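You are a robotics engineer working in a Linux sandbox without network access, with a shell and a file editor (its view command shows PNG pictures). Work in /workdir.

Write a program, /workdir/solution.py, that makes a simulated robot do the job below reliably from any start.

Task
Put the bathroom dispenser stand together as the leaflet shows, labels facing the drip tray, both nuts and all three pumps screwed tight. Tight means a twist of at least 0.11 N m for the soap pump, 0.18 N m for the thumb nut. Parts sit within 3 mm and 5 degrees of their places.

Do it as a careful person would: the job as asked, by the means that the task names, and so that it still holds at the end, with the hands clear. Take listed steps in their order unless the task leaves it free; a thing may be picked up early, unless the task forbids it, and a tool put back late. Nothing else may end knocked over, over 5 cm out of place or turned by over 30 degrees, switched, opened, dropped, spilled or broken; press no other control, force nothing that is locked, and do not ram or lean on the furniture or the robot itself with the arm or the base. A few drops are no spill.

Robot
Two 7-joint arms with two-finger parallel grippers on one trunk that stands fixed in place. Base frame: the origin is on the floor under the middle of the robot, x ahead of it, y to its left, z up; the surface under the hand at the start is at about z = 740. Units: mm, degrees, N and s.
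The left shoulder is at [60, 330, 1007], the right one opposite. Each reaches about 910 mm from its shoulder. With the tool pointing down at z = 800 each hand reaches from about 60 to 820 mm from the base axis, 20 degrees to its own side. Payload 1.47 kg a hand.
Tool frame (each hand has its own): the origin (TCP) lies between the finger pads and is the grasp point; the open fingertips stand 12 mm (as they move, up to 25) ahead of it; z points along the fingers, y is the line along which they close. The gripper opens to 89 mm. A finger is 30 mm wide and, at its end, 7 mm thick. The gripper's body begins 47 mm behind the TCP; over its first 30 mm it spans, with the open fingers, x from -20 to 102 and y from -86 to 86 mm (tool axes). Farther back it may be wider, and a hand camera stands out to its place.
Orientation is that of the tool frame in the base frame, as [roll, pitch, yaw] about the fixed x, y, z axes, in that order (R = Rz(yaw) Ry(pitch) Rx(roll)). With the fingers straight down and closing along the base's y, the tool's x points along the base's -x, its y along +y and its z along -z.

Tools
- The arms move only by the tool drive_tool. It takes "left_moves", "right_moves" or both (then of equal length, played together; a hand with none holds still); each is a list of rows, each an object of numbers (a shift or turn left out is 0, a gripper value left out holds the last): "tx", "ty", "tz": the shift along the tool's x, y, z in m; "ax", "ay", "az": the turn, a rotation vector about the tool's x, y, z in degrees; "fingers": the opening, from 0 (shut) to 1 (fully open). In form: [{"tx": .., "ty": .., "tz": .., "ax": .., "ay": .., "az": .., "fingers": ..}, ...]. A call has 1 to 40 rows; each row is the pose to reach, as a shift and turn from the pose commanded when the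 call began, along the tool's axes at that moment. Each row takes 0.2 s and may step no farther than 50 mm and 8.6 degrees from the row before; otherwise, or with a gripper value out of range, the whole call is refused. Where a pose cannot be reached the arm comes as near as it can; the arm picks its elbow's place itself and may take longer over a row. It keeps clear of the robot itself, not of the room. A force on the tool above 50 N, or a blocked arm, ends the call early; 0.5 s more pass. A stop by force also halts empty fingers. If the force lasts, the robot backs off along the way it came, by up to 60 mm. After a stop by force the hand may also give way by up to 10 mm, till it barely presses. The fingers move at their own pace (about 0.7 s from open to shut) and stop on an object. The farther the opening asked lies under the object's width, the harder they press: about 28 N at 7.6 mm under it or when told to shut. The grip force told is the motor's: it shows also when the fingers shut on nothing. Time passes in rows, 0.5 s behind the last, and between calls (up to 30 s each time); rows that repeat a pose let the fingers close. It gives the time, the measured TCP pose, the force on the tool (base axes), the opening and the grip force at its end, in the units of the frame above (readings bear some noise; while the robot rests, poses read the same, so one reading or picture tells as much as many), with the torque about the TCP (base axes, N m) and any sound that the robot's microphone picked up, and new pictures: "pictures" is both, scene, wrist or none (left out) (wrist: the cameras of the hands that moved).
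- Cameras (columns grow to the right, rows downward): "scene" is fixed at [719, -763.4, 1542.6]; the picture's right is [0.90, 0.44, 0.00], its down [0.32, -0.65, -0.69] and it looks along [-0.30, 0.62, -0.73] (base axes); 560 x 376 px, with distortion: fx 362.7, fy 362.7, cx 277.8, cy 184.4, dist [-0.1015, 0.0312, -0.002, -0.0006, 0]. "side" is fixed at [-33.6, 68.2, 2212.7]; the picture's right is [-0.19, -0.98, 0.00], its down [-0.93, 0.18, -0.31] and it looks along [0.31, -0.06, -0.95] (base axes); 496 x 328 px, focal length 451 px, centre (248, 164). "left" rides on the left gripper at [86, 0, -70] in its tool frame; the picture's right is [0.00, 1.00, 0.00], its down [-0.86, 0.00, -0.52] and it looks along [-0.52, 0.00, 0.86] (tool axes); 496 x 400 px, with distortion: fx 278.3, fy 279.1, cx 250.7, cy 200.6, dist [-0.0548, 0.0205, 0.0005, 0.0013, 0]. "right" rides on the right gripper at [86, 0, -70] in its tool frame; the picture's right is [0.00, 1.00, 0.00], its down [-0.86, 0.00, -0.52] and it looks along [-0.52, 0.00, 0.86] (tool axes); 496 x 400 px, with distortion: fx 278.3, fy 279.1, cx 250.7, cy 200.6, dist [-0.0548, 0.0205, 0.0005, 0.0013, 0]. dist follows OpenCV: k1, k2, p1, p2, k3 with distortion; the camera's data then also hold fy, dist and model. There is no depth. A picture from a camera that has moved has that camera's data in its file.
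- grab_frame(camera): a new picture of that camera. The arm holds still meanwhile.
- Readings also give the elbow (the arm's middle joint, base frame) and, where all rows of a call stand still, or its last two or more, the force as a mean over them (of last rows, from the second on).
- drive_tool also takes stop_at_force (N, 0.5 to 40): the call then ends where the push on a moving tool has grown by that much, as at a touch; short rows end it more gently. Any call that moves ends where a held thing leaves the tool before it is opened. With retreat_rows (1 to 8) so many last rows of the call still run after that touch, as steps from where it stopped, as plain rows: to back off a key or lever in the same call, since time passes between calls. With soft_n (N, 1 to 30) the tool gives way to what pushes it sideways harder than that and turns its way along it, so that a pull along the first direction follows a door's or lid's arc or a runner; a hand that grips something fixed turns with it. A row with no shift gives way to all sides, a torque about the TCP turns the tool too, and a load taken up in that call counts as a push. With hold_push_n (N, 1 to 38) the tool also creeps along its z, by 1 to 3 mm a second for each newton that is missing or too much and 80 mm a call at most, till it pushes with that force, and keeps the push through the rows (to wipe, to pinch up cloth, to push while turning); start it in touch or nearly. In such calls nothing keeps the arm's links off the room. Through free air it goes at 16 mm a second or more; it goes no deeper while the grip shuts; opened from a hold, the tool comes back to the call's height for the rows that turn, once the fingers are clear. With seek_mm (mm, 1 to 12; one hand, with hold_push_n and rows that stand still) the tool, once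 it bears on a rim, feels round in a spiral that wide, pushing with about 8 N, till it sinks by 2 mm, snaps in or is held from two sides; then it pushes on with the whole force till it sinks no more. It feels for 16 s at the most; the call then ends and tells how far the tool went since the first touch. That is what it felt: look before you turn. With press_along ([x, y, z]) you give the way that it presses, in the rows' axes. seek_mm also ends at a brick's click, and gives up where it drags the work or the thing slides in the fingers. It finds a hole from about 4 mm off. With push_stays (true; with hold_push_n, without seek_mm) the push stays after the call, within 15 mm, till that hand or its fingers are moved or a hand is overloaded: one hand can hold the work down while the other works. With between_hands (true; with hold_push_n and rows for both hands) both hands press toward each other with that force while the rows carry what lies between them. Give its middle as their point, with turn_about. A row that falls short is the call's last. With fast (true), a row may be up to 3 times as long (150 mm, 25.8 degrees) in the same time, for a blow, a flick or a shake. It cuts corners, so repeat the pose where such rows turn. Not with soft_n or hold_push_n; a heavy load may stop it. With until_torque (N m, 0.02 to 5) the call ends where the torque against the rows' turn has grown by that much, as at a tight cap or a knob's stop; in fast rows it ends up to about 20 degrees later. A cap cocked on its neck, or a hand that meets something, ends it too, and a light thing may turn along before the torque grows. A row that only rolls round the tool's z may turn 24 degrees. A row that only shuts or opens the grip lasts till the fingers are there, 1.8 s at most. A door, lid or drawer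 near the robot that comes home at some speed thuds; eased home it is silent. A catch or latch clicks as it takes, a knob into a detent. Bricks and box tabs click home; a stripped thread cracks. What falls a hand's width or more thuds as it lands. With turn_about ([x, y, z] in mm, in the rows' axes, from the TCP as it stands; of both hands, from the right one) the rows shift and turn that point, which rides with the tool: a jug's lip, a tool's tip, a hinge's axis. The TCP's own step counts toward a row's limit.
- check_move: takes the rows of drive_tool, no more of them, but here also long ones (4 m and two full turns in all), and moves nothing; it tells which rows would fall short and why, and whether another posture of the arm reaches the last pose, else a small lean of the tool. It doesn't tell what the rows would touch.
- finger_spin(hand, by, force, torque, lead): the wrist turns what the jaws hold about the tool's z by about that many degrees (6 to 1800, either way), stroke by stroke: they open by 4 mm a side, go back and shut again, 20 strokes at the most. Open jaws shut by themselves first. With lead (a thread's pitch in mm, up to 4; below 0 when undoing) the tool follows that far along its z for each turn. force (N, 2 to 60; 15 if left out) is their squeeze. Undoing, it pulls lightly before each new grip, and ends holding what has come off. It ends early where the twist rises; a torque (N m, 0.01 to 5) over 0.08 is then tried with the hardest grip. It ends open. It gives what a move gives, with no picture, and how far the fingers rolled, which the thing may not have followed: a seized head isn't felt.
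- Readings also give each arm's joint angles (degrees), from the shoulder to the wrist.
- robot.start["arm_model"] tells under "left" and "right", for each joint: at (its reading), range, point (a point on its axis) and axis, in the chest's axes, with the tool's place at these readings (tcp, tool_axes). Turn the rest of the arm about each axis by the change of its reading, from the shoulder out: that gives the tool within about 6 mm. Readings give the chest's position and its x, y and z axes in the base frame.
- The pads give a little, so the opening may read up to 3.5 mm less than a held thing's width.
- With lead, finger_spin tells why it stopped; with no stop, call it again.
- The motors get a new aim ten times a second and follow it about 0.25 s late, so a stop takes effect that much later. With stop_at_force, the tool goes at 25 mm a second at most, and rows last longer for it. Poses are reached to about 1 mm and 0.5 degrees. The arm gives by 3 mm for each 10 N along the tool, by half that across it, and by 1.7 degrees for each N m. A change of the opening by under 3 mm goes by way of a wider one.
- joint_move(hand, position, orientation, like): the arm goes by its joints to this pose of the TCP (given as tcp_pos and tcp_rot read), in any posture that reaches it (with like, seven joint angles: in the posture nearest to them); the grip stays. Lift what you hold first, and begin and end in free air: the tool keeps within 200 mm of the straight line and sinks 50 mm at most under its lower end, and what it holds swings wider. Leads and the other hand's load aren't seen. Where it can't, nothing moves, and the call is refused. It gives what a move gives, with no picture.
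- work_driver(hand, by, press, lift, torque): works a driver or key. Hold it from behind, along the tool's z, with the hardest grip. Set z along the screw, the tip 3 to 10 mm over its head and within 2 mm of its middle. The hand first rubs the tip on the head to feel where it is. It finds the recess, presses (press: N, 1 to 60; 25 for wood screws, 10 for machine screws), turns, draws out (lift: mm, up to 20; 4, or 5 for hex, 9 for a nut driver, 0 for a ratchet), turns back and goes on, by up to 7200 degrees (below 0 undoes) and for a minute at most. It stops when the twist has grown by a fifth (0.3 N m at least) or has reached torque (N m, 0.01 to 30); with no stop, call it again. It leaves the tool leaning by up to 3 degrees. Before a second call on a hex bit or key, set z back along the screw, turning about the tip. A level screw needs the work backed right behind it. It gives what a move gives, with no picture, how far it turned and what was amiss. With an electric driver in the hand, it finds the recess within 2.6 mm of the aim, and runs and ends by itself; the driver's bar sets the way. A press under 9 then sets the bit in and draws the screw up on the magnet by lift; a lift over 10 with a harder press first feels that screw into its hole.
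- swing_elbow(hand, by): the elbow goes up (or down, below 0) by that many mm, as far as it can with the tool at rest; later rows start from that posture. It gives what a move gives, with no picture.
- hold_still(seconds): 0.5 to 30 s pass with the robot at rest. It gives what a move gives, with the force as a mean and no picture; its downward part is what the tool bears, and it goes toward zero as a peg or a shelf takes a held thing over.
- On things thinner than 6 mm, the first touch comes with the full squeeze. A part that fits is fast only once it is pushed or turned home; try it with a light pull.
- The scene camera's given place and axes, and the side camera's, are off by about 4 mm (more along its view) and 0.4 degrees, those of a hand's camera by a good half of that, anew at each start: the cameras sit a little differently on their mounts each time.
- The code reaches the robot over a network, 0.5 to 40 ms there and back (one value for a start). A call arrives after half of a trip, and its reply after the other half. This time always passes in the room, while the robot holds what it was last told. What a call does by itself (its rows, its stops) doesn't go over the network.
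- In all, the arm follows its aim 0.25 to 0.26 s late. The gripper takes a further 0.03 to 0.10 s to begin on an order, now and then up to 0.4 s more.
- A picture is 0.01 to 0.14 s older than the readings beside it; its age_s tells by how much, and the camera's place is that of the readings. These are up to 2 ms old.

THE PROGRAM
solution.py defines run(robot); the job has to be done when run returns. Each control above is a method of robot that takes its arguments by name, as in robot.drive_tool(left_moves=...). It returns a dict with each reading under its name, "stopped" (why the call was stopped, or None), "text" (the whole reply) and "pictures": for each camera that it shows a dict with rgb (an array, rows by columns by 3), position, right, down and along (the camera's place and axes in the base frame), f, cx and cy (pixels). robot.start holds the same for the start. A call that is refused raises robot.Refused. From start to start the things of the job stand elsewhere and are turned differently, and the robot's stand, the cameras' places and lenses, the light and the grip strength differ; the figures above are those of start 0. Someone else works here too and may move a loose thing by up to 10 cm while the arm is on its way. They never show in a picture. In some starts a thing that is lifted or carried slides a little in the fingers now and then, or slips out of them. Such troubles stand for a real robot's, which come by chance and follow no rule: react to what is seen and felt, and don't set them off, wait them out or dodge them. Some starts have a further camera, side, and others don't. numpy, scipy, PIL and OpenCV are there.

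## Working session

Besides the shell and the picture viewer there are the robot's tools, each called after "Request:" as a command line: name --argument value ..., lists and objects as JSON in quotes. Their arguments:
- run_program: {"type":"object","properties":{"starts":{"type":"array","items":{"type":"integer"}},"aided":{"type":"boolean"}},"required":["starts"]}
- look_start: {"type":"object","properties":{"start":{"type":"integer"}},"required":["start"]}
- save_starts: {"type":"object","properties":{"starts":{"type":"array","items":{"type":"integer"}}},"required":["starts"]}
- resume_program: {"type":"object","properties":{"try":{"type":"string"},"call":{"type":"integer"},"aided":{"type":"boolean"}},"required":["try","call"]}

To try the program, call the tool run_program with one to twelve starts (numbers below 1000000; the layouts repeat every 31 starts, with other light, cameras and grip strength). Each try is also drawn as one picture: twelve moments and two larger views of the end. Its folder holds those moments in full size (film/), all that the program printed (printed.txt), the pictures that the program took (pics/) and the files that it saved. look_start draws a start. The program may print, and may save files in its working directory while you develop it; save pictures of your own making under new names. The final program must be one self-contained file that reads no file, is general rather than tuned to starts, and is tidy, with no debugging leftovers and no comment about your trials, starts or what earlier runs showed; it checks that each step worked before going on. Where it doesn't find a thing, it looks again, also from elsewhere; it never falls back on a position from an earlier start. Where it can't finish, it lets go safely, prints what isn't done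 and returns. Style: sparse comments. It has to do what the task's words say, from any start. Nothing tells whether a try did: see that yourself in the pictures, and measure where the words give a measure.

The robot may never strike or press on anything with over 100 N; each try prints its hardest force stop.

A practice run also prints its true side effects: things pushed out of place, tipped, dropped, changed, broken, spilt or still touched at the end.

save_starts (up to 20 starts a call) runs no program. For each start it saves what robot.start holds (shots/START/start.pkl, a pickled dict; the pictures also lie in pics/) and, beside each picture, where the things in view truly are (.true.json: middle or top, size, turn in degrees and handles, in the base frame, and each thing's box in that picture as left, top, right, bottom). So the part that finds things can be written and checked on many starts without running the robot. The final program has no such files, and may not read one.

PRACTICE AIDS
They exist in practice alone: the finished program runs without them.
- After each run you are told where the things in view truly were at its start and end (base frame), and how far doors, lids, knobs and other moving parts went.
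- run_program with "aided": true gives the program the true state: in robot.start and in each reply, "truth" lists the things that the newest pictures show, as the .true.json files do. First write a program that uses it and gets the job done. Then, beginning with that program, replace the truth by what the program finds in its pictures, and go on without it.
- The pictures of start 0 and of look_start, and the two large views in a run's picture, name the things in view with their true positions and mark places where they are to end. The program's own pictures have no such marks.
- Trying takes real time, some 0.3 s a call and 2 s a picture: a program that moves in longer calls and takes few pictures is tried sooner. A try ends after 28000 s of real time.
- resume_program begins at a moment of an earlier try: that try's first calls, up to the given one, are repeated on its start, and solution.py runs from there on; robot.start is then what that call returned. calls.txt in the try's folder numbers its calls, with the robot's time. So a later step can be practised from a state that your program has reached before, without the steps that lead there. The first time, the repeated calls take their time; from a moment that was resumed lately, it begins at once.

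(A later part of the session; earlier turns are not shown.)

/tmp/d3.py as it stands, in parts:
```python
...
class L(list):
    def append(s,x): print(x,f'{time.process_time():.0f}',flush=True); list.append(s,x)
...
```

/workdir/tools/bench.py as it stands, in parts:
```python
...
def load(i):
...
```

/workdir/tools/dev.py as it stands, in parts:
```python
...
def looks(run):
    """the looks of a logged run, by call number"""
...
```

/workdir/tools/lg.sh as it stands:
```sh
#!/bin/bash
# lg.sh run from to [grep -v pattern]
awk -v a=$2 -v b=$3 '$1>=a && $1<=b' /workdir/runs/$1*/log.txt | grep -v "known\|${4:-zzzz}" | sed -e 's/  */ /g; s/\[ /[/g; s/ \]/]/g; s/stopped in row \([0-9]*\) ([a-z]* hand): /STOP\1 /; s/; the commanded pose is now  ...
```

```bash
cd /workdir; for d in 012 013 014 015 016 017; do echo $d; grep -i "spin" runs/${d}_start29/printed.txt | tail -4 | cut -c1-330; ls runs/${d}_start29 | tr '\n' ' '; done; grep -rn "finger_spin" old/*.py old/*/*.py src/*.py 2>/dev/null | head -12 | cut -c1-220; cat src/x_lab.py | head -72
```

```text
012
261.1 r spin [ 512.4 -227.3  892. ]  q[  8   4   4 125   0  51   8] F[-0.8  0.9 -1.1] T[0.0, 0.01, 0.0] w40.5 g0.0  fingers rolled: 360.0 strokes: 4
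288.8 r spin [ 512.6 -227.2  890.9]  q[  8   4   5 125   0  50   8] F[ 0.   0.4 -0.1] T[-0.02, -0.02, 0.03] w40.5 g0.0  fingers rolled: 360.0 strokes: 4
351.9 r spin [ 513.  -226.8  886.6]  q[ 12   4   0 126   0  49 148] F[-0.3 -0.3  0.4] T[0.01, 0.0, -0.01] w40.5 g0.1  fingers rolled: 1040.0 strokes: 7
404.8 r spin [ 512.6 -227.3  885.7]  q[  6   4   7 126   0  49 -16] F[ 0.3 -0.7 -0.3] T[0.0, 0.02, 0.0] w39.6 g0.1 the twist at the wrist rose to the torque asked for fingers rolled: 544.0 strokes: 6 stopped: the twist at the wrist rose to the torque asked for
calls.txt film.png printed.txt snap_000_right.pkl snap_001_right.pkl snap_002_right.pkl snap_003_right.pkl snap_004_right.pkl snap_005_right.pkl snap_006_right.pkl solution.py 013
calls.txt film.png printed.txt snap_000_right.pkl snap_001_right.pkl snap_002_right.pkl snap_003_right.pkl snap_004_right.pkl snap_005_right.pkl solution.py 014
calls.txt film.png printed.txt solution.py 015
calls.txt film.png printed.txt snap_000_left.pkl snap_001_left.pkl snap_002_right.pkl snap_003_right.pkl snap_004_right.pkl snap_005_right.pkl snap_006_right.pkl snap_007_right.pkl snap_008_right.pkl solution.py 016
calls.txt film.png printed.txt snap_000_right.pkl solution.py 017
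calls.txt film.png printed.txt solution.py old/exp/e7.py:11:        o=R.call('finger_spin',hand='right',by=360 if i<2 else 1800,force=15,torque=0.25,lead=1.0); R.aim=R.pose; R.rep('spin'); R.snap(); R.truth('nut')
old/src_024/e7.py:11:        o=R.call('finger_spin',hand='right',by=360 if i<2 else 1800,force=15,torque=0.25,lead=1.0); R.aim=R.pose; R.rep('spin'); R.snap(); R.truth('nut')
old/src_025/e7.py:11:        o=R.call('finger_spin',hand='right',by=360 if i<2 else 1800,force=15,torque=0.25,lead=1.0); R.aim=R.pose; R.rep('spin'); R.snap(); R.truth('nut')
old/src_027/e7.py:11:        o=R.call('finger_spin',hand='right',by=360 if i<2 else 1800,force=15,torque=0.25,lead=1.0); R.aim=R.pose; R.rep('spin'); R.snap(); R.truth('nut')

import pickle
np.set_printoptions(suppress=True,linewidth=200,precision=1)
DOWN=frame(np.diag([-1.,1,-1]))
class LabArm(Arm):
    n=0; quiet=False
    def call(self,name,**k):
        o=Arm.call(self,name,**k); self.last=o; return o
    def rep(self,what,goal=None):
        if self.quiet: return
        p=self.pose; o=self.last
        extra=[l for l in o['text'].split('\n') if not l.startswith(('time_s','left_','right_','chest','left joints','right joints'))]
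        err='' if goal is None else f"err {p[:3,3]-goal[:3,3]} {rotation_between(goal,p)}"
        st=(o['stopped'] or '')[:70]; extra=[e for e in extra if e and e!=o['stopped']]
        print(f"{self.state['time_s']:.1f} {self.side[0]} {what} {p[:3,3]} {err} q{self.joints.round().astype(int)} F{self.reading('ft_force')} T{self.state[self.side+'_torque']} w{self.opening} g{self.reading('gripper_force')} {st}",*extra)
    def jm(self,goal):
        q=self.chain.solve(goal)[0]
        if np.isnan(q[0]): print('NO IK',goal[:3,3]); return False
        self.jump(goal,q); self.rep('jm',goal); return True
    def go(self,goal,**k):
        s=self.line(goal,**k); self.rep('go',goal); return s
    def by(self,x=0,y=0,z=0,**k): return self.go(shift(x,y,z)@self.aim,**k)
    def g(self,w): self.grip(w); self.rep('grip')
    def snap(self,cam=None):
        cam=cam or self.side
        P=self.call('grab_frame',camera=cam)['pictures'][cam]
        pickle.dump((P,{k:v for k,v in self.state.items() if k!='pictures'}),open(f'snap_{LabArm.n:03d}_{cam}.pkl','wb')); print('snap',LabArm.n,cam); LabArm.n+=1
        return View(P,self.mount,self.pose,self.opening) if cam==self.side else None
    def view(self,target,dist,yaw,elev):
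        T=turn(z=yaw)@turn(y=-(90-elev-31.1))@DOWN
        T[:3,3]=np.array(target)-T[:3,:3]@(dist*unit([-0.517,0,0.856])+[86,0,-70])
        if self.jm(T): return self.snap()
    def park(self): self.jm(shift(300,560*self.outward,1150)@turn(z=180+40*self.outward)@DOWN)
    def truth(self,name='',show=True):
        T=[t for t in self.state.get('truth',[]) if name in t['name']]
        if show:
            for t in T: print('   T',t['name'],t['centre'],t['yaw'],t['tilt'],t['foot_top_z'],{k:v for k,v in t.items() if k not in('name','centre','yaw','tilt','foot_top_z','size')})
        return T
def lab(robot):
    state=dict(robot.start)
    if 'arm_model' not in state: state['arm_model']=ARM_MODEL
    return LabArm(robot,state,'left'),LabArm(robot,state,'right')
ARM_MODEL={'left': {'at': [39.12, -15.61, -3.24, 103.37, -0.87, 92.21, -144.01], 'range': [[-175.0, 175.0], [-116.0, 118.0], [-175.0, 175.0], [-3.0, 181.0], [-175.0, 175.0], [-95.0, 178.0], [-175.0, 175.0]], 'point': [[60.0, 330.0, 0.0], [60.0, 330.0, 0.0], [-1.2, 379.8, 282.2], [39.9, 350.2, 296.3], [315.1, 151.9, 387.0], [315.1, 151.9, 387.0], [376.6, 107.2, 290.0]], 'axis': [[0.0, 0.0, -1.0], [0.631, 0.7758, 0.0], [0.2088, -0.1698, -0.9631], [0.5878, 0.8089, -0.0152], [-0.8087, 0.5869, -0.0387], [0.5874, 0.8093, 0.0], [0.0, 0.0001, 1.0]], 'slides': [False, False, False, False, False, False, False], 'tcp': [376.6, 107.2, 140.2], 'tool_axes': [[-1.0, -0.0004, 0.0], [-0.0004, 1.0, -0.0001], [0.0, -0.0001, -1.0]]}, 'right': {'at': [78.34, -35.39, -43.83, 118.38, -23.66, 88.85, -139.24], 'range': [[-175.0, 175.0], [-116.0, 118.0], [-175.0, 175.0], [-3.0, 181.0], [-175.0, 175.0], [-95.0, 178.0], [-175.0, 175.0]], 'point': [[60.0, -330.0, 0.0], [60.0, -330.0, 0.0], [25.7, -496.2, 238.9], [67.5, -473.3, 260.8], [348.2,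 -272.2, 324.9], [348.2, -272.2, 324.9], [405.7, -222.5, 228.0]], 'axis': [[0.0, 0.0, 1.0], [-0.9794, 0.2021, 0.0], [-0.1171, -0.5672, 0.8152], [-0.5924, 0.6987, 0.4011], [0.7569, 0.6532, -0.0199], [-0.6533, 0.7571, -0.0002], [0.0002, -0.0001, -1.0]], 'slides': [False, False, False, False, False, False, False], 'tcp': [405.8, -222.5, 78.2], 'tool_axes': [[-1.0, -0.0005, -0.0002], [-0.0005, 1.0, -0.0001], [0.0002, -0.0001, -1.0]]}}
def fine(a,goal,tol=.5):
    r=rotation_between(a.pose,goal)
    if norm(r)>.3: a.line(nudged(a.aim,np.r_[goal[:3,3]-a.pose[:3,3],r]))
    for i in range(5):
        e=goal[:3,3]-a.pose[:3,3]
        if norm(e[:2])<tol and abs(e[2])<1: break
        a.line(shift(*e)@a.aim)
    a.rep(f'fine{i}',goal)
def inhand(a,thing,G,blockers=()):
    v=a.snap(); thing.pose=a.pose@inverse(G)
    s=fit(thing,[v],blockers,freedom((6,.3,4),(1,5,.5),a.pose[:3,:3]),widths=(4,2,1))
    G2=inverse(thing.pose)@a.pose; d=G@inverse(G2)
    print('inhand',round(s,2),(G@np.eye(4))[:3,3],G2[:3,3],rotation_between(G,G2),'at',thing.pose[:3,3]); return G2
M29={'left':[1.61,-2,.28,-.24,.02,-.48],'right':[-.24,1.13,-3.71,-.07,.03,-.04]}
def findpump(c,views):
    t=make_pump(); best=[]
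    for yaw in range(0,360,10):
        for roll in(90,-90):
            t.pose=shift(*c)@turn(z=yaw)@turn(x=100)@turn(z=roll)@shift(0,10,-50)
            best.append((np.mean(np.concatenate([EdgeMatch(t,v,[],8).support(5) for v in views[:2]])),yaw,roll,t.pose))
    best.sort(key=lambda b:-b[0]); out=[]
    for b in best[:8]:
        t.pose=b[3]; out.append((fit(t,views,[],freedom((10,10,5),(10,10,10)),(8,4,2,1)),t.pose))
    s,p=max(out,key=lambda o:o[0]); print('pump',s,p[:3,3],angle_between(p[:3,2],UP)); return p
def pumpgrasp(P,t,cam):
    c=apply(P,[0,0,70]); h=unit(P[:3,2]*[1,1,0]); t=np.radians(t)
    z=-np.cos(t)*UP-np.sin(t)*h
    need=TABLE+2.5+24.5*np.cos(t)+15*abs(np.sin(t))
    return frame(aimed(z,h*cam),c-z*(need-c[2])/np.cos(t))
```

```bash
cd /workdir; cat tools/pumps.py; python3 tools/pumps.py '030_*' '028_*' '027_*' | cut -c1-200; tail -30 runs/030_start33/printed.txt | cut -c1-220
```

```text
import sys,re,glob
for d in sys.argv[1:]:
  for f in sorted(glob.glob(f'/workdir/runs/{d}/log.txt')):
    print(f.split('/')[-2]); L=open(f).read().split('\n'); mode=None; row=''
    for i,l in enumerate(L):
        t=re.search(r'true \[[^]]*\] (\S+) (\S+)',l); y=re.search(r'yaw(\S+)',l)
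        l=re.sub(' +',' ',l)
        if 'in_hand True soap' in l and t: hand=f'hand {t[1]}/{t[2]}'
        if re.search('= (make_sure|sits True) soap',l) and t: 
            if mode=='screw': print('  ',row,f'END true {t[1]} seen {y[1]}'); mode=None
            else: row=f"{l.split()[0]} {hand} set {t[1]}"
        if re.search(r'\d +aim_spout',l): mode='aim'
        if '= aim_spout' in l and t: row+=f' aimed {t[1]}'; mode='screw'
        if mode=='aim' and '> ' in l and 'drive' in l:
            m=re.search(r'drive\d+ \[([^]]*)\].*@\[([^]]*)\].*F\[([^]]*)\] T\[([^]]*)\] w(\S+)',l); tw=list(map(float,m[1].split())); z=float(m[2].split()[2]); F=m[3].split()[2]; T=m[4].split(',')[2]
            if 30<float(m[5])<33 and z<900:
                if tw[5]: row+=f' R{tw[5]:.0f}(z{z} F{F} T{T})'
                elif tw[2]<0: row+=f' | up(z{z} F{F})'
030_start33
   450 hand -3.0/0 set -94.0 aimed -94.0 END true -95.0 seen -94.8
   592 hand 132.0/5 set -92.0 aimed -92.0 END true -97.0 seen -97.3
   721 hand 124.0/1 set -92.0 aimed -92.0 END true -93.0 seen -92.9
030_start39
   1126 hand 101.0/0 set 145.0 aimed 145.0 END true 144.0 seen 144.9
   1214 hand 57.0/7 set 147.0 aimed 147.0 END true 147.0 seen 147.5
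   1323 hand -138.0/1 set 147.0 aimed 147.0 END true 146.0 seen 145.7
030_start41
   592 hand -51.0/28 set 171.0 aimed 171.0 END true 170.0 seen 170.3
   673 hand 140.0/4 set 173.0 aimed 173.0 END true 173.0 seen 173.7
   858 hand -54.0/1 set 174.0 aimed 174.0 END true 174.0 seen 174.3
030_start74
   955 hand -4.0/1 set -20.0 aimed -20.0 END true -21.0 seen -12.9
   1048 hand -82.0/1 set -21.0 aimed -21.0 END true -23.0 seen -14.8
   1151 hand 69.0/1 set -21.0 aimed -21.0 END true -21.0 seen -21.6
028_start105
   583 hand -7.0/4 set -7.0 | up(z887.9 F-0.6) R16(z887.9 F-0.7 T -0.01) aimed -23.0 END true -23.0 seen -14.9
028_start112
   538 hand -135.0/34 set -136.0 | up(z889.0 F-4.) R-174(z891.0 F0.3 T -0.03) aimed 38.0 END true 22.0 seen 21.5
   650 hand -99.0/13 set -99.0 | up(z889.0 F-3.6) R-134(z890.3 F0. T 0.0) aimed 35.0 END true 19.0 seen 27.5
   750 hand 9.0/0 set 9.0 | up(z889.5 F-3.3) R-29(z892.2 F-0.3 T 0.0) aimed 38.0 END true 38.0 seen 44.3
028_start121
   335 hand 44.0/2 set 39.0 | up(z888.7 F-2.9) R117(z888.0 F-6.8 T -0.01) | up(z888.0 F-1.4) R20(z887.6 F-3.3 T 0.0) | up(z888.4 F-2.9) R-9(z888.5 F-5. T 0.01) aimed -89.0 END true 44.0 seen -178.9
   460 hand -163.0/1 set -163.0 | up(z888.3 F-2.9) R-73(z891.1 F0.1 T -0.02) aimed -90.0 END true -104.0 seen -104.0
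   562 hand -88.0/8 set -88.0 | up(z889.1 F-3.) R-15(z891.2 F-0.4 T -0.04) | up(z888.6 F-2.1) R17(z888.2 F-1.4 T 0.0) aimed -89.0 END true -73.0 seen -72.8
028_start94
   571 hand 61.0/1 set 61.0 | up(z889.7 F1.) R-59(z890.4 F0.3 T 0.01) aimed 120.0 END true 120.0 seen 120.1
   659 hand -104.0/1 set -104.0 | up(z889.3 F-4.6) R134(z889.6 F0.3 T -0.03) | up(z889.6 F0.) R7(z891.8 F0.2 T 0.0) aimed 121.0 END true 121.0 seen 121.4
   759 hand -13.0/0 set -13.0 | up(z887.9 F-2.9) R-115(z890.1 F-0.3 T -0.07) | up(z889.0 F-1.6) R-20(z889.6 F-1.1 T -0.31) | up(z887.7 F-1.2) R-13(z887.9 F-1.6 T -0.32) | up(z888.6 F-4.9) R-14(z891.6 
027_start62
   929 hand -59.0/2 set -59.0 | up(z889.2 F-0.6) R108(z889.9 F0.3 T 0.0) aimed -167.0 END true -168.0 seen -168.1
027_start65
   516 hand 3.0/1 set 3.0 | up(z889.5 F-3.5) R89(z891.3 F0.7 T -0.04) aimed -87.0 END true -85.0 seen -84.8
027_start68
   778 hand -5.0/9 set -6.0 | up(z889.6 F-3.) R-91(z891.7 F-0.1 T 0.0) aimed 85.0 END true 86.0 seen 69.8
   1303 hand -94.0/1 set -97.0 R-134(z887.5 F0.7 T 0.01) R-8(z887.2 F0.9 T 0.0) aimed 86.0 END true 67.0 seen 66.5
027_start75
g0:86 i34:32 i51:45 i79:30 i99:41 i121:36 f146:241 f306:151 f405:136 f491:222 f640:177 t1210 cpu115
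```

```bash
cd /workdir; ls runs/030_start33; cat src/x_debug.py; grep -n "install \(shampoo\|conditioner\|body wash\)" runs/030_start33/log.txt | grep "=" | tail -6 | cut -c1-170;  W=170 tools/lg.sh 030_start33 615 640 "look\|confirm\|support\|evidence\|spot\| fit \|best_fit" | tail -24
```

```text
calls.txt
film
film.png
log.txt
looks.pkl
pics
printed.txt
solution.py


# ================================================================ development logging
import pickle, time, traceback, sys
np.set_printoptions(suppress=True,linewidth=200,precision=1)
_LOG=open('log.txt','w'); _D={'n':0,'job':None,'depth':0,'t':0,'truth':[], 'sum':[]}
def _log(*a): print(f"{_D['n']:4d} {_D['t']:6.1f}"+' '*(1+_D['depth']),*a,file=_LOG,flush=True)
_call=Arm.call
def _c(self,name,**k):
    _D['n']+=1
    try: o=_call(self,name,**k)
    except Trouble as e: _D['n']-=1; _log('REFUSED',e); raise
    _D['t']=o.get('time_s',_D['t'])
    if 'truth' in o and name=='grab_frame': _D['truth']=o['truth']
    if name!='grab_frame':
        rows=k.get(self.side+'_moves',[]); opt={a:b for a,b in k.items() if not a.endswith('_moves') and a not in('position','orientation','like','hand')}
        extra=[l for l in o['text'].split('\n') if l and not l.startswith(('time_s','left_','right_','chest','left joints','right joints','truth'))]
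        last=np.array([rows[-1][a]*m for a,m in zip(('tx','ty','tz','ax','ay','az'),[1e3]*3+[1]*3)]) if rows else ''
        _log(f"> {self.side[0]} {name[:5]}{len(rows)} {last} {opt or ''} @{self.pose[:3,3]} q{self.joints.round().astype(int)} F{self.reading('ft_force')} T{self.state[self.side+'_torque']} w{self.opening}",*extra)
    return o
Arm.call=_c
_look=Arm.look
def _l(self,*a):
    v=_look(self,*a); j=_D['job']; v.n=_D['n']; _log('look',self.side,v.eye)
    pickle.dump(dict(n=_D['n'],side=self.side,tool=self.pose,opening=self.opening,table_from=a[0],mount=self.mount.copy(),truth=_D['truth'],
        poses=[(t.name,t.pose,t.fitted) for t in j.things],held=j.held and j.things.index(j.held),lost=[i for i,t in enumerate(j.things) if t.pose is None],stack=[f.name for f in traceback.extract_stack() if f.name not in ('g','_l','_i')][-6:]),open('looks.pkl','ab'))
    return v
Arm.look=_l
def _desc(t):
    if t.pose is None: return t.name+' None'
    s=f"{t.name} {t.middle} yaw{yaw_of(t.pose):.1f} tilt{angle_between(t.pose[:3,2],UP):.1f}"
    c=[u for u in _D['truth'] if t.name in u['name']]
    if c:
        u=min(c,key=lambda u:norm(u['centre']-t.middle)); s+=f" | true {u['centre']} {u['yaw']} {u['tilt']} err{t.middle-u['centre']}"
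    return s
def _show(x):
    if isinstance(x,Thing): return _desc(x)
    if isinstance(x,Pick): return f"pick({x.arm.side} w{x.grasp.width} at{x.grasp.pose[:3,3]} z{x.grasp.pose[:3,2]} lift{x.lift})"
    if isinstance(x,Grasp): return f"grasp({x.pose[:3,3]} z{np.round(x.pose[:3,2],2).tolist()})"
    if isinstance(x,Place): return f"place({x.target.poses[x.index][:3,3]} base={x.target.base and x.target.base.name})"
    if isinstance(x,(bool,np.bool_,int,str)): return str(x)
    if isinstance(x,(float,np.floating)): return f'{x:.2f}'
    return ''
def _wrap(cls,name,enter=True):
    f=getattr(cls,name)
    def g(self,*a,**k):
        if enter: _log(name,*filter(None,map(_show,a)))
        _D['depth']+=1; t0=time.process_time()
        try: r=f(self,*a,**k)
        except Trouble as e: _D['depth']-=1; _log('!!',name,e); raise
        _D['depth']-=1; t0=time.process_time()-t0
        _log('=',name,_show(r),*[_show(x) for x in (a[:1] if name!='in_hand' else [self.held]) if isinstance(x,Thing)],(self.held.local-inverse(a[0].pose))[:3,3] if name=='in_hand' else '',f'cpu{t0:.0f}' if t0>2 else ''); return r
    setattr(cls,name,g)
for _n in 'take put screw lower tighten hunt bring install fasten draw_stand_near read_label make_sure get_bearings measure_stand set_aside aim_spout inspect nudge shove_holder review recover'.split(): _wrap(Job,_n)
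for _n in 'in_hand confirm spot plan_step check_stand'.split(): _wrap(Job,_n,False)
def _wf(name):
    f=globals()[name]
    def g(t,*a,**k):
        r=f(t,*a,**k); _D[name]=r
        if sys._getframe(1).f_code.co_name in('confirm','in_seat','make_sure','review','put','measure_stand'): _log('   ',name,_show(r),_desc(t) if name in('fit','best_fit','settle_upright') else '')
        return r
    globals()[name]=g
for _n in 'best_fit fit support settle_upright evidence in_seat'.split(): _wf(_n)
def _timed(name):
    f=getattr(Job,name)
    def g(self,*a):
        n,t=_D['n'],_D['t']
        try: return f(self,*a)
        finally:
            if _D['n']>n: _D['sum'].append(f"{name[0]}{n}:{_D['t']-t:.0f}")
            if name=='get_bearings':
                for x in self.things: _log('known',_desc(x))
                _log('mounts',[np.round(r.mount,2).tolist() for r in self.arms],self.area.tolist())
    setattr(Job,name,g)
for _n in 'get_bearings draw_stand_near install fasten recover'.split(): _timed(_n)
_init=Job.__init__
def _ii(self,r): _init(self,r); _D['job']=self
Job.__init__=_ii
_run=run
def run(robot):
    t0=time.process_time()
    try: _run(robot)
    except Exception: traceback.print_exc(limit=-4); _log(traceback.format_exc())
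    print(' '.join(_D['sum']),f"t{_D['t']:.0f} cpu{time.process_time()-t0:.0f}")
 625 1003.3 tighten
 626 1004.4 > r d3 [0 0 0 0 0 3.5] @[631.6 -46.6 887.1] q[34 38 -11 77 8 66 29] F[-0.2 0.5 -0.5] T[0.08, 0.06, 0.0] w31.4
 627 1005.5 > r d3 [0 0 0 0 0 3.5] @[632.4 -46.6 887.2] q[35 38 -12 76 8 66 33] F[-0.8 0 -0.3] T[-0.02, 0.02, 0.06] w31.4
 628 1006.6 > r d3 [0 0 0 0 0 3.5] @[632.3 -46.8 887.2] q[35 38 -12 76 8 66 36] F[-0.4 -1 -0.6] T[-0.01, 0.01, 0.15] w31.4
 629 1007.7 > r d3 [0 0 0 0 0 3.5] @[632.2 -46.9 887.2] q[35 38 -13 77 9 66 39] F[-0.3 0.5 0.4] T[0.0, -0.02, 0.17] w31.4
 630 1008.8 > r d3 [0 0 0 0 0 3.5] @[632.3 -46.8 887.2] q[36 39 -14 76 9 67 42] F[-0.5 -2.6 0.5] T[-0.09, -0.02, 0.2] w31.4
 631 1009.9 > r d3 [0 0 0 0 0 3.5] @[632.2 -46.7 887.2] q[36 39 -14 76 10 67 46] F[0.4 -0.9 -0.3] T[0.0, -0.02, 0.21] w31.4
 632 1011.0 > r d3 [0 0 0 0 0 3.5] @[632 -46.8 887.2] q[37 39 -15 76 10 67 48] F[1.4 -0.5 -0.1] T[-0.01, 0.01, 0.49] w31.4
 632 1011.0 = tighten True 
 633 1011.9 > r d1 [0 0 0 0 0 0] @[632 -46.8 887.3] q[37 39 -15 76 10 67 49] F[-0.9 -0.4 -0.7] T[0.01, 0.04, 0.04] w45.5
 634 1013.3 > r d1 [0 0 0 0 0 0] @[631.9 -46.9 887.3] q[37 39 -15 76 10 67 49] F[-0.3 -0.8 0.1] T[0.01, -0.02, -0.01] w31.6
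 635 1014.0 > r d1 [0 0 0 0 0 -3.5] @[632.2 -46.7 887.2] q[36 38 -14 77 10 66 46] F[0.1 0.2 0.8] T[0.06, -0.02, -0.01] w31.6
 636 1014.9 > r d1 [0 0 0 0 0 0] @[632.2 -46.7 887.3] q[36 38 -14 77 10 66 46] F[-0.4 0.7 0] T[0.0, 0.0, -0.01] w45.7
 637 1016.0 > r d3 [-0.4 0.6 -60 0 0 0] @[631.6 -46.8 946.5] q[36 36 -14 70 9 75 47] F[-0.2 -0.5 -0.2] T[0.01, 0.0, 0.0] w45.7
 637 1016.0 = screw soap pump [622.9 -42.3 850.4] yaw-117.3 | true [621.0, -46.0, 851.0] -92.0 0 err[1.9 3.7 -0.6] 
 637 1016.0 make_sure soap pump [622.9 -42.3 845.4] yaw-117.3 | true [621.0, -46.0, 851.0] -92.0 0 err[1.9 3.7 -5.6] is not all the way down
 639 1019.6 > r d15 [-15.7 58.5 -22.3 26.3 -23.6 92.5] @[594.3 -93.4 970.3] q[39 8 -20 116 38 38 112] F[0.6 0.3 -0.7] T[0.0, -0.02, -0.05] w0.0
 640 1019.6 settle_upright 0.46 soap pump [622.1 -45.5 844.4] yaw-97.3 | true [621.0, -45.0, 845.0] -97.0 0 err[1.1 -0.5 -0.6]
 640 1019.6 in_seat True 
 640 1019.6 = make_sure soap pump [622.1 -45.5 844.4] yaw-97.3 | true [621.0, -45.0, 845.0] -97.0 0 err[1.1 -0.5 -0.6] 
 640 1019.6 = fasten cpu9
 640 1019.6 fasten
 640 1019.6 bring soap pump [289.6 -273.6 758.7] yaw64.0 tilt101.9 | true [288.0, -275.0, 758.0] 69.0 102 err[1.6 1.4 0.7]
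 640 1019.6 = plan_step soap pump [289.6 -273.6 758.7] yaw64.0 tilt101.9 | true [288.0, -275.0, 758.0] 69.0 102 err[1.6 1.4 0.7] 
```

```bash
cd /workdir; cat > tools/byaw.py <<'E'
import pickle,glob,sys,numpy as np
for f in sorted(sum([glob.glob(f'/workdir/runs/{p}/looks.pkl') for p in sys.argv[1:]],[])):
    F=open(f,'rb'); seq={}
    while True:
        try: L=pickle.load(F)
        except EOFError: break
        T={t['name']:t for t in L['truth']}
        S=T.get('dispenser stand')
        if not S: continue
        a=np.radians(S['yaw']); R=np.array([[np.cos(a),-np.sin(a)],[np.sin(a),np.cos(a)]])
        for n,x in (('shampoo bottle',-70),('conditioner bottle',0),('body wash bottle',70)):
            if n in T and abs(T[n]['centre'][2]-810.5)<2:
                d=R.T@(np.array(T[n]['centre'][:2])-S['centre'][:2])-[x,22]
                v=(int((T[n]['yaw']-S['yaw']+180)%360-180))
                s=seq.setdefault(n[:4],[])
                if not s or abs(s[-1][1]-v)>0: s.append((L['n'],v))
                seq[n[:4]+'d']=d.round(0)
    print(f.split('/')[-2])
    for n in('sham','cond','body'):
        if n in seq: print('   ',n,' '.join(f'{k}:{v}' for k,v in seq[n][-7:]),seq[n+'d'])
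E
python3 tools/byaw.py '030_*' '028_*'
```

```text
028_start105
    sham 114:19 157:0 [-1. -0.]
    cond 184:0 [ 1. -1.]
    body 203:0 [-0.  0.]
028_start112
    sham 121:0 [-1. -1.]
    cond 143:0 665:1 705:0 [-1.  0.]
    body 172:0 [-1.  0.]
028_start121
    sham 69:0 351:-1 364:-2 377:1 417:0 [0. 0.]
    cond 88:0 [ 0. -0.]
    body 107:0 593:-3 639:0 [-1. -0.]
028_start94
    sham 240:0 [ 0. -0.]
    cond 262:0 689:1 733:0 [-0. -1.]
    body 285:0 789:4 862:0 [ 0. -0.]
030_start33
    sham 77:0 [-0. -1.]
    cond 96:0 554:2 573:4 590:2 638:1 [-0.  0.]
    body 116:0 [-0. -0.]
030_start39
    sham 102:0 [1. 0.]
    cond 125:0 [ 1. -1.]
    body 150:0 [2. 0.]
030_start41
    sham 94:0 560:1 590:0 [-0. -0.]
    cond 126:0 650:1 671:0 [0. 0.]
    body 146:0 [-0. -0.]
030_start74
    sham 113:0 993:-1 [ 0. -0.]
    cond 135:0 1046:1 1086:-1 [ 1. -0.]
    body 155:0 [ 1. -1.]
```

```bash
cd /workdir; W=175 tools/lg.sh 030_start41 347 592 "look\|support\|evidence\| fit \|best_fit\|> [lr] \|install\|= inspect\|settle\|in_seat" | head -90
```

```text
 347 608.5 = make_sure thumb nut [436.2 -105.6 862.9] yaw-23.1 | true [436.0, -105.0, 863.0] -90.0 0 err[0.2 -0.6 -0.1] 
 347 608.5 = fasten cpu4
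 347 608.5 fasten
 347 608.5 bring soap pump [534.9 -405.9 770.8] yaw112.0 tilt102.4 | true [534.0, -407.0, 770.0] 110.0 102 err[0.9 1.1 0.8]
 347 608.5 = plan_step soap pump [534.9 -405.9 770.8] yaw112.0 tilt102.4 | true [534.0, -407.0, 770.0] 110.0 102 err[0.9 1.1 0.8] cpu5
 350 621.9 = confirm False soap pump [534.9 -405.9 770.8] yaw112.0 tilt102.4 | true [534.0, -407.0, 770.0] 110.0 102 err[0.9 1.1 0.8] 
 350 621.9 hunt soap pump [534.9 -405.9 770.8] yaw112.0 tilt102.4 | true [534.0, -407.0, 770.0] 110.0 102 err[0.9 1.1 0.8]
 350 621.9 inspect soap pump None 200
 356 631.4 = spot 0.00 soap pump None cpu9
 373 661.0 = spot 0.70 soap pump [821.1 -715.2 792.3] yaw-151.7 tilt175.4 | true [627.0, -635.0, 752.0] 121.0 90 err[194.1 -80.2 40.3] cpu7
 373 661.0 inspect soap pump [821.1 -715.2 792.3] yaw-151.7 tilt175.4 | true [627.0, -635.0, 752.0] 121.0 90 err[194.1 -80.2 40.3] 60
 376 673.1 = spot 0.00 soap pump None 
 382 684.6 = spot 1.12 soap pump [539.7 -396 782.3] yaw-99.9 tilt103.4 | true [534.0, -407.0, 770.0] 110.0 102 err[5.7 11 12.3] cpu2
 382 684.6 = hunt soap pump [539.7 -396 782.3] yaw-99.9 tilt103.4 | true [534.0, -407.0, 770.0] 110.0 102 err[5.7 11 12.3] cpu22
 382 684.6 = plan_step soap pump [539.7 -396 782.3] yaw-99.9 tilt103.4 | true [534.0, -407.0, 770.0] 110.0 102 err[5.7 11 12.3] cpu3
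 384 693.3 = confirm False soap pump [539.7 -396 782.3] yaw-99.9 tilt103.4 | true [534.0, -407.0, 770.0] 110.0 102 err[5.7 11 12.3] 
 384 693.3 = confirm True pump holder [562.2 -363.5 779] yaw90.5 | true [563.0, -363.0, 779.0] -89.0 0 err[-0.8 -0.5 0] 
 384 693.3 hunt soap pump [539.7 -396 782.3] yaw-99.9 tilt103.4 | true [534.0, -407.0, 770.0] 110.0 102 err[5.7 11 12.3]
 384 693.3 inspect soap pump None 200
 390 705.8 = spot 0.00 soap pump None cpu10
 408 738.2 = spot 0.75 soap pump [821.8 -714.3 791.9] yaw-143.1 tilt174.6 | true [627.0, -635.0, 752.0] 121.0 90 err[194.8 -79.3 39.9] cpu6
 408 738.2 inspect soap pump [821.8 -714.3 791.9] yaw-143.1 tilt174.6 | true [627.0, -635.0, 752.0] 121.0 90 err[194.8 -79.3 39.9] 60
 411 749.3 = spot 0.00 soap pump None 
 417 760.8 = spot 1.19 soap pump [540 -392.6 780.5] yaw-93.0 tilt103.3 | true [534.0, -407.0, 770.0] 110.0 102 err[6 14.4 10.5] 
 417 760.8 = hunt soap pump [540 -392.6 780.5] yaw-93.0 tilt103.3 | true [534.0, -407.0, 770.0] 110.0 102 err[6 14.4 10.5] cpu21
 417 760.8 = plan_step soap pump [540 -392.6 780.5] yaw-93.0 tilt103.3 | true [534.0, -407.0, 770.0] 110.0 102 err[6 14.4 10.5] cpu2
 419 769.0 = confirm True soap pump [540.3 -392.2 780.8] yaw-92.6 tilt102.7 | true [534.0, -407.0, 770.0] 110.0 102 err[6.3 14.8 10.8] 
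 419 769.0 = confirm False pump holder [562.2 -363.5 779] yaw90.5 | true [563.0, -363.0, 779.0] -89.0 0 err[-0.8 -0.5 0] 
 419 769.0 hunt pump holder [562.2 -363.5 779] yaw90.5 | true [563.0, -363.0, 779.0] -89.0 0 err[-0.8 -0.5 0]
 419 769.0 inspect pump holder None 200
 425 778.1 = spot 1.83 pump holder [562.6 -363.3 779] yaw90.4 | true [563.0, -363.0, 779.0] -89.0 0 err[-0.4 -0.3 0] 
 425 778.1 = hunt pump holder [562.6 -363.3 779] yaw90.4 | true [563.0, -363.0, 779.0] -89.0 0 err[-0.4 -0.3 0] cpu2
 425 778.1 = plan_step soap pump [540.3 -392.2 780.8] yaw-92.6 tilt102.7 | true [534.0, -407.0, 770.0] 110.0 102 err[6.3 14.8 10.8] cpu2
 427 787.2 = confirm True soap pump [540.4 -392.2 780.8] yaw-92.5 tilt102.6 | true [534.0, -407.0, 770.0] 110.0 102 err[6.4 14.8 10.8] 
 427 787.2 = confirm False pump holder [562.6 -363.3 779] yaw90.4 | true [563.0, -363.0, 779.0] -89.0 0 err[-0.4 -0.3 0] 
 427 787.2 hunt pump holder [562.6 -363.3 779] yaw90.4 | true [563.0, -363.0, 779.0] -89.0 0 err[-0.4 -0.3 0]
 427 787.2 inspect pump holder None 200
 433 796.2 = spot 1.85 pump holder [562.3 -363.4 779] yaw90.5 | true [563.0, -363.0, 779.0] -89.0 0 err[-0.7 -0.4 0] 
 433 796.2 = hunt pump holder [562.3 -363.4 779] yaw90.5 | true [563.0, -363.0, 779.0] -89.0 0 err[-0.7 -0.4 0] 
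 433 796.2 = plan_step soap pump [540.4 -392.2 780.8] yaw-92.5 tilt102.6 | true [534.0, -407.0, 770.0] 110.0 102 err[6.4 14.8 10.8] cpu2
 435 805.1 = confirm True soap pump [539.9 -396.7 782.8] yaw-100.9 tilt102.8 | true [534.0, -407.0, 770.0] 110.0 102 err[5.9 10.3 12.8] 
 435 805.1 = confirm False pump holder [562.3 -363.4 779] yaw90.5 | true [563.0, -363.0, 779.0] -89.0 0 err[-0.7 -0.4 0] 
 435 805.1 hunt pump holder [562.3 -363.4 779] yaw90.5 | true [563.0, -363.0, 779.0] -89.0 0 err[-0.7 -0.4 0]
 435 805.1 inspect pump holder None 200
 441 815.1 = spot 1.81 pump holder [562.2 -363.3 779] yaw90.5 | true [563.0, -363.0, 779.0] -89.0 0 err[-0.8 -0.3 0] 
 441 815.1 = hunt pump holder [562.2 -363.3 779] yaw90.5 | true [563.0, -363.0, 779.0] -89.0 0 err[-0.8 -0.3 0] cpu2
 441 815.1 = plan_step soap pump [539.9 -396.7 782.8] yaw-100.9 tilt102.8 | true [534.0, -407.0, 770.0] 110.0 102 err[5.9 10.3 12.8] cpu2
 443 820.9 = confirm False soap pump [539.9 -396.7 782.8] yaw-100.9 tilt102.8 | true [534.0, -407.0, 770.0] 110.0 102 err[5.9 10.3 12.8] 
 443 820.9 = confirm True pump holder [562.5 -363.3 779] yaw90.4 | true [563.0, -363.0, 779.0] -89.0 0 err[-0.5 -0.3 0] 
 443 820.9 hunt soap pump [539.9 -396.7 782.8] yaw-100.9 tilt102.8 | true [534.0, -407.0, 770.0] 110.0 102 err[5.9 10.3 12.8]
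 443 820.9 inspect soap pump None 200
 449 832.9 = spot 0.00 soap pump None cpu9
 468 865.0 = spot 0.76 soap pump [538 -94.6 781.5] yaw4.6 tilt168.7 | true [340.0, -325.0, 752.0] -8.0 90 err[198 230.4 29.5] cpu6
 468 865.0 inspect soap pump [538 -94.6 781.5] yaw4.6 tilt168.7 | true [340.0, -325.0, 752.0] -8.0 90 err[198 230.4 29.5] 60
 477 891.5 = spot 0.75 soap pump [550.2 -98.4 804.3] yaw-74.6 tilt132.6 | true [534.0, -407.0, 770.0] 110.0 102 err[16.2 308.6 34.3] cpu9
 483 908.4 = spot 0.60 soap pump [601.9 -97.7 799.9] yaw-108.9 tilt51.5 | true [534.0, -407.0, 770.0] 110.0 102 err[67.9 309.3 29.9] cpu7
 489 925.7 = spot 0.00 soap pump None 
 489 925.7 = spot 0.00 soap pump None 
 489 925.7 = spot 0.00 soap pump None 
 489 925.7 = spot 0.00 soap pump None 
 489 925.7 = spot 0.00 soap pump None cpu8
 498 961.7 = spot 0.00 soap pump None cpu3
 498 961.7 = spot 0.00 soap pump None 
 498 961.7 = spot 0.00 soap pump None 
 498 961.7 = spot 1.36 soap pump [609 -88.6 758.5] yaw-95.8 tilt91.3 | true [534.0, -407.0, 770.0] 110.0 102 err[75 318.4 -11.5] 
 498 961.7 = hunt soap pump [609 -88.6 758.5] yaw-95.8 tilt91.3 | true [534.0, -407.0, 770.0] 110.0 102 err[75 318.4 -11.5] cpu57
 498 961.7 !! bring the soap pump does not stay where it is seen
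 498 961.7 !! fasten the soap pump does not stay where it is seen
 498 961.7 recover
 498 961.7 review
 498 961.7 measure_stand
 504 979.2 = measure_stand 
 504 979.2 = review 
 504 979.2 = recover 
 504 979.2 draw_stand_near
 504 979.2 = draw_stand_near 
 504 979.2 fasten
 504 979.2 = fasten 
 504 979.2 fasten
 504 979.2 = fasten 
 504 979.2 fasten
 504 979.2 bring soap pump [609 -88.6 758.5] yaw-95.8 tilt91.3 | true [534.0, -407.0, 770.0] 110.0 102 err[75 318.4 -11.5]
 504 979.2 = plan_step soap pump [609 -88.6 758.5] yaw-95.8 tilt91.3 | true [534.0, -407.0, 770.0] 110.0 102 err[75 318.4 -11.5] 
 504 979.2 = plan_step soap pump [609 -88.6 758.5] yaw-95.8 tilt91.3 | true [534.0, -407.0, 770.0] 110.0 102 err[75 318.4 -11.5] 
 504 979.2 shove_holder soap pump [609 -88.6 758.5] yaw-95.8 tilt91.3 | true [534.0, -407.0, 770.0] 110.0 102 err[75 318.4 -11.5]
 504 979.2 = shove_holder False soap pump [609 -88.6 758.5] yaw-95.8 tilt91.3 | true [534.0, -407.0, 770.0] 110.0 102 err[75 318.4 -11.5] 
 504 979.2 nudge soap pump [609 -88.6 758.5] yaw-95.8 tilt91.3 | true [534.0, -407.0, 770.0] 110.0 102 err[75 318.4 -11.5]
 504 979.2 = nudge False soap pump [609 -88.6 758.5] yaw-95.8 tilt91.3 | true [534.0, -407.0, 770.0] 110.0 102 err[75 318.4 -11.5] 
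 504 979.2 !! bring the soap pump cannot be taken
 504 979.2 !! fasten the soap pump cannot be taken
```

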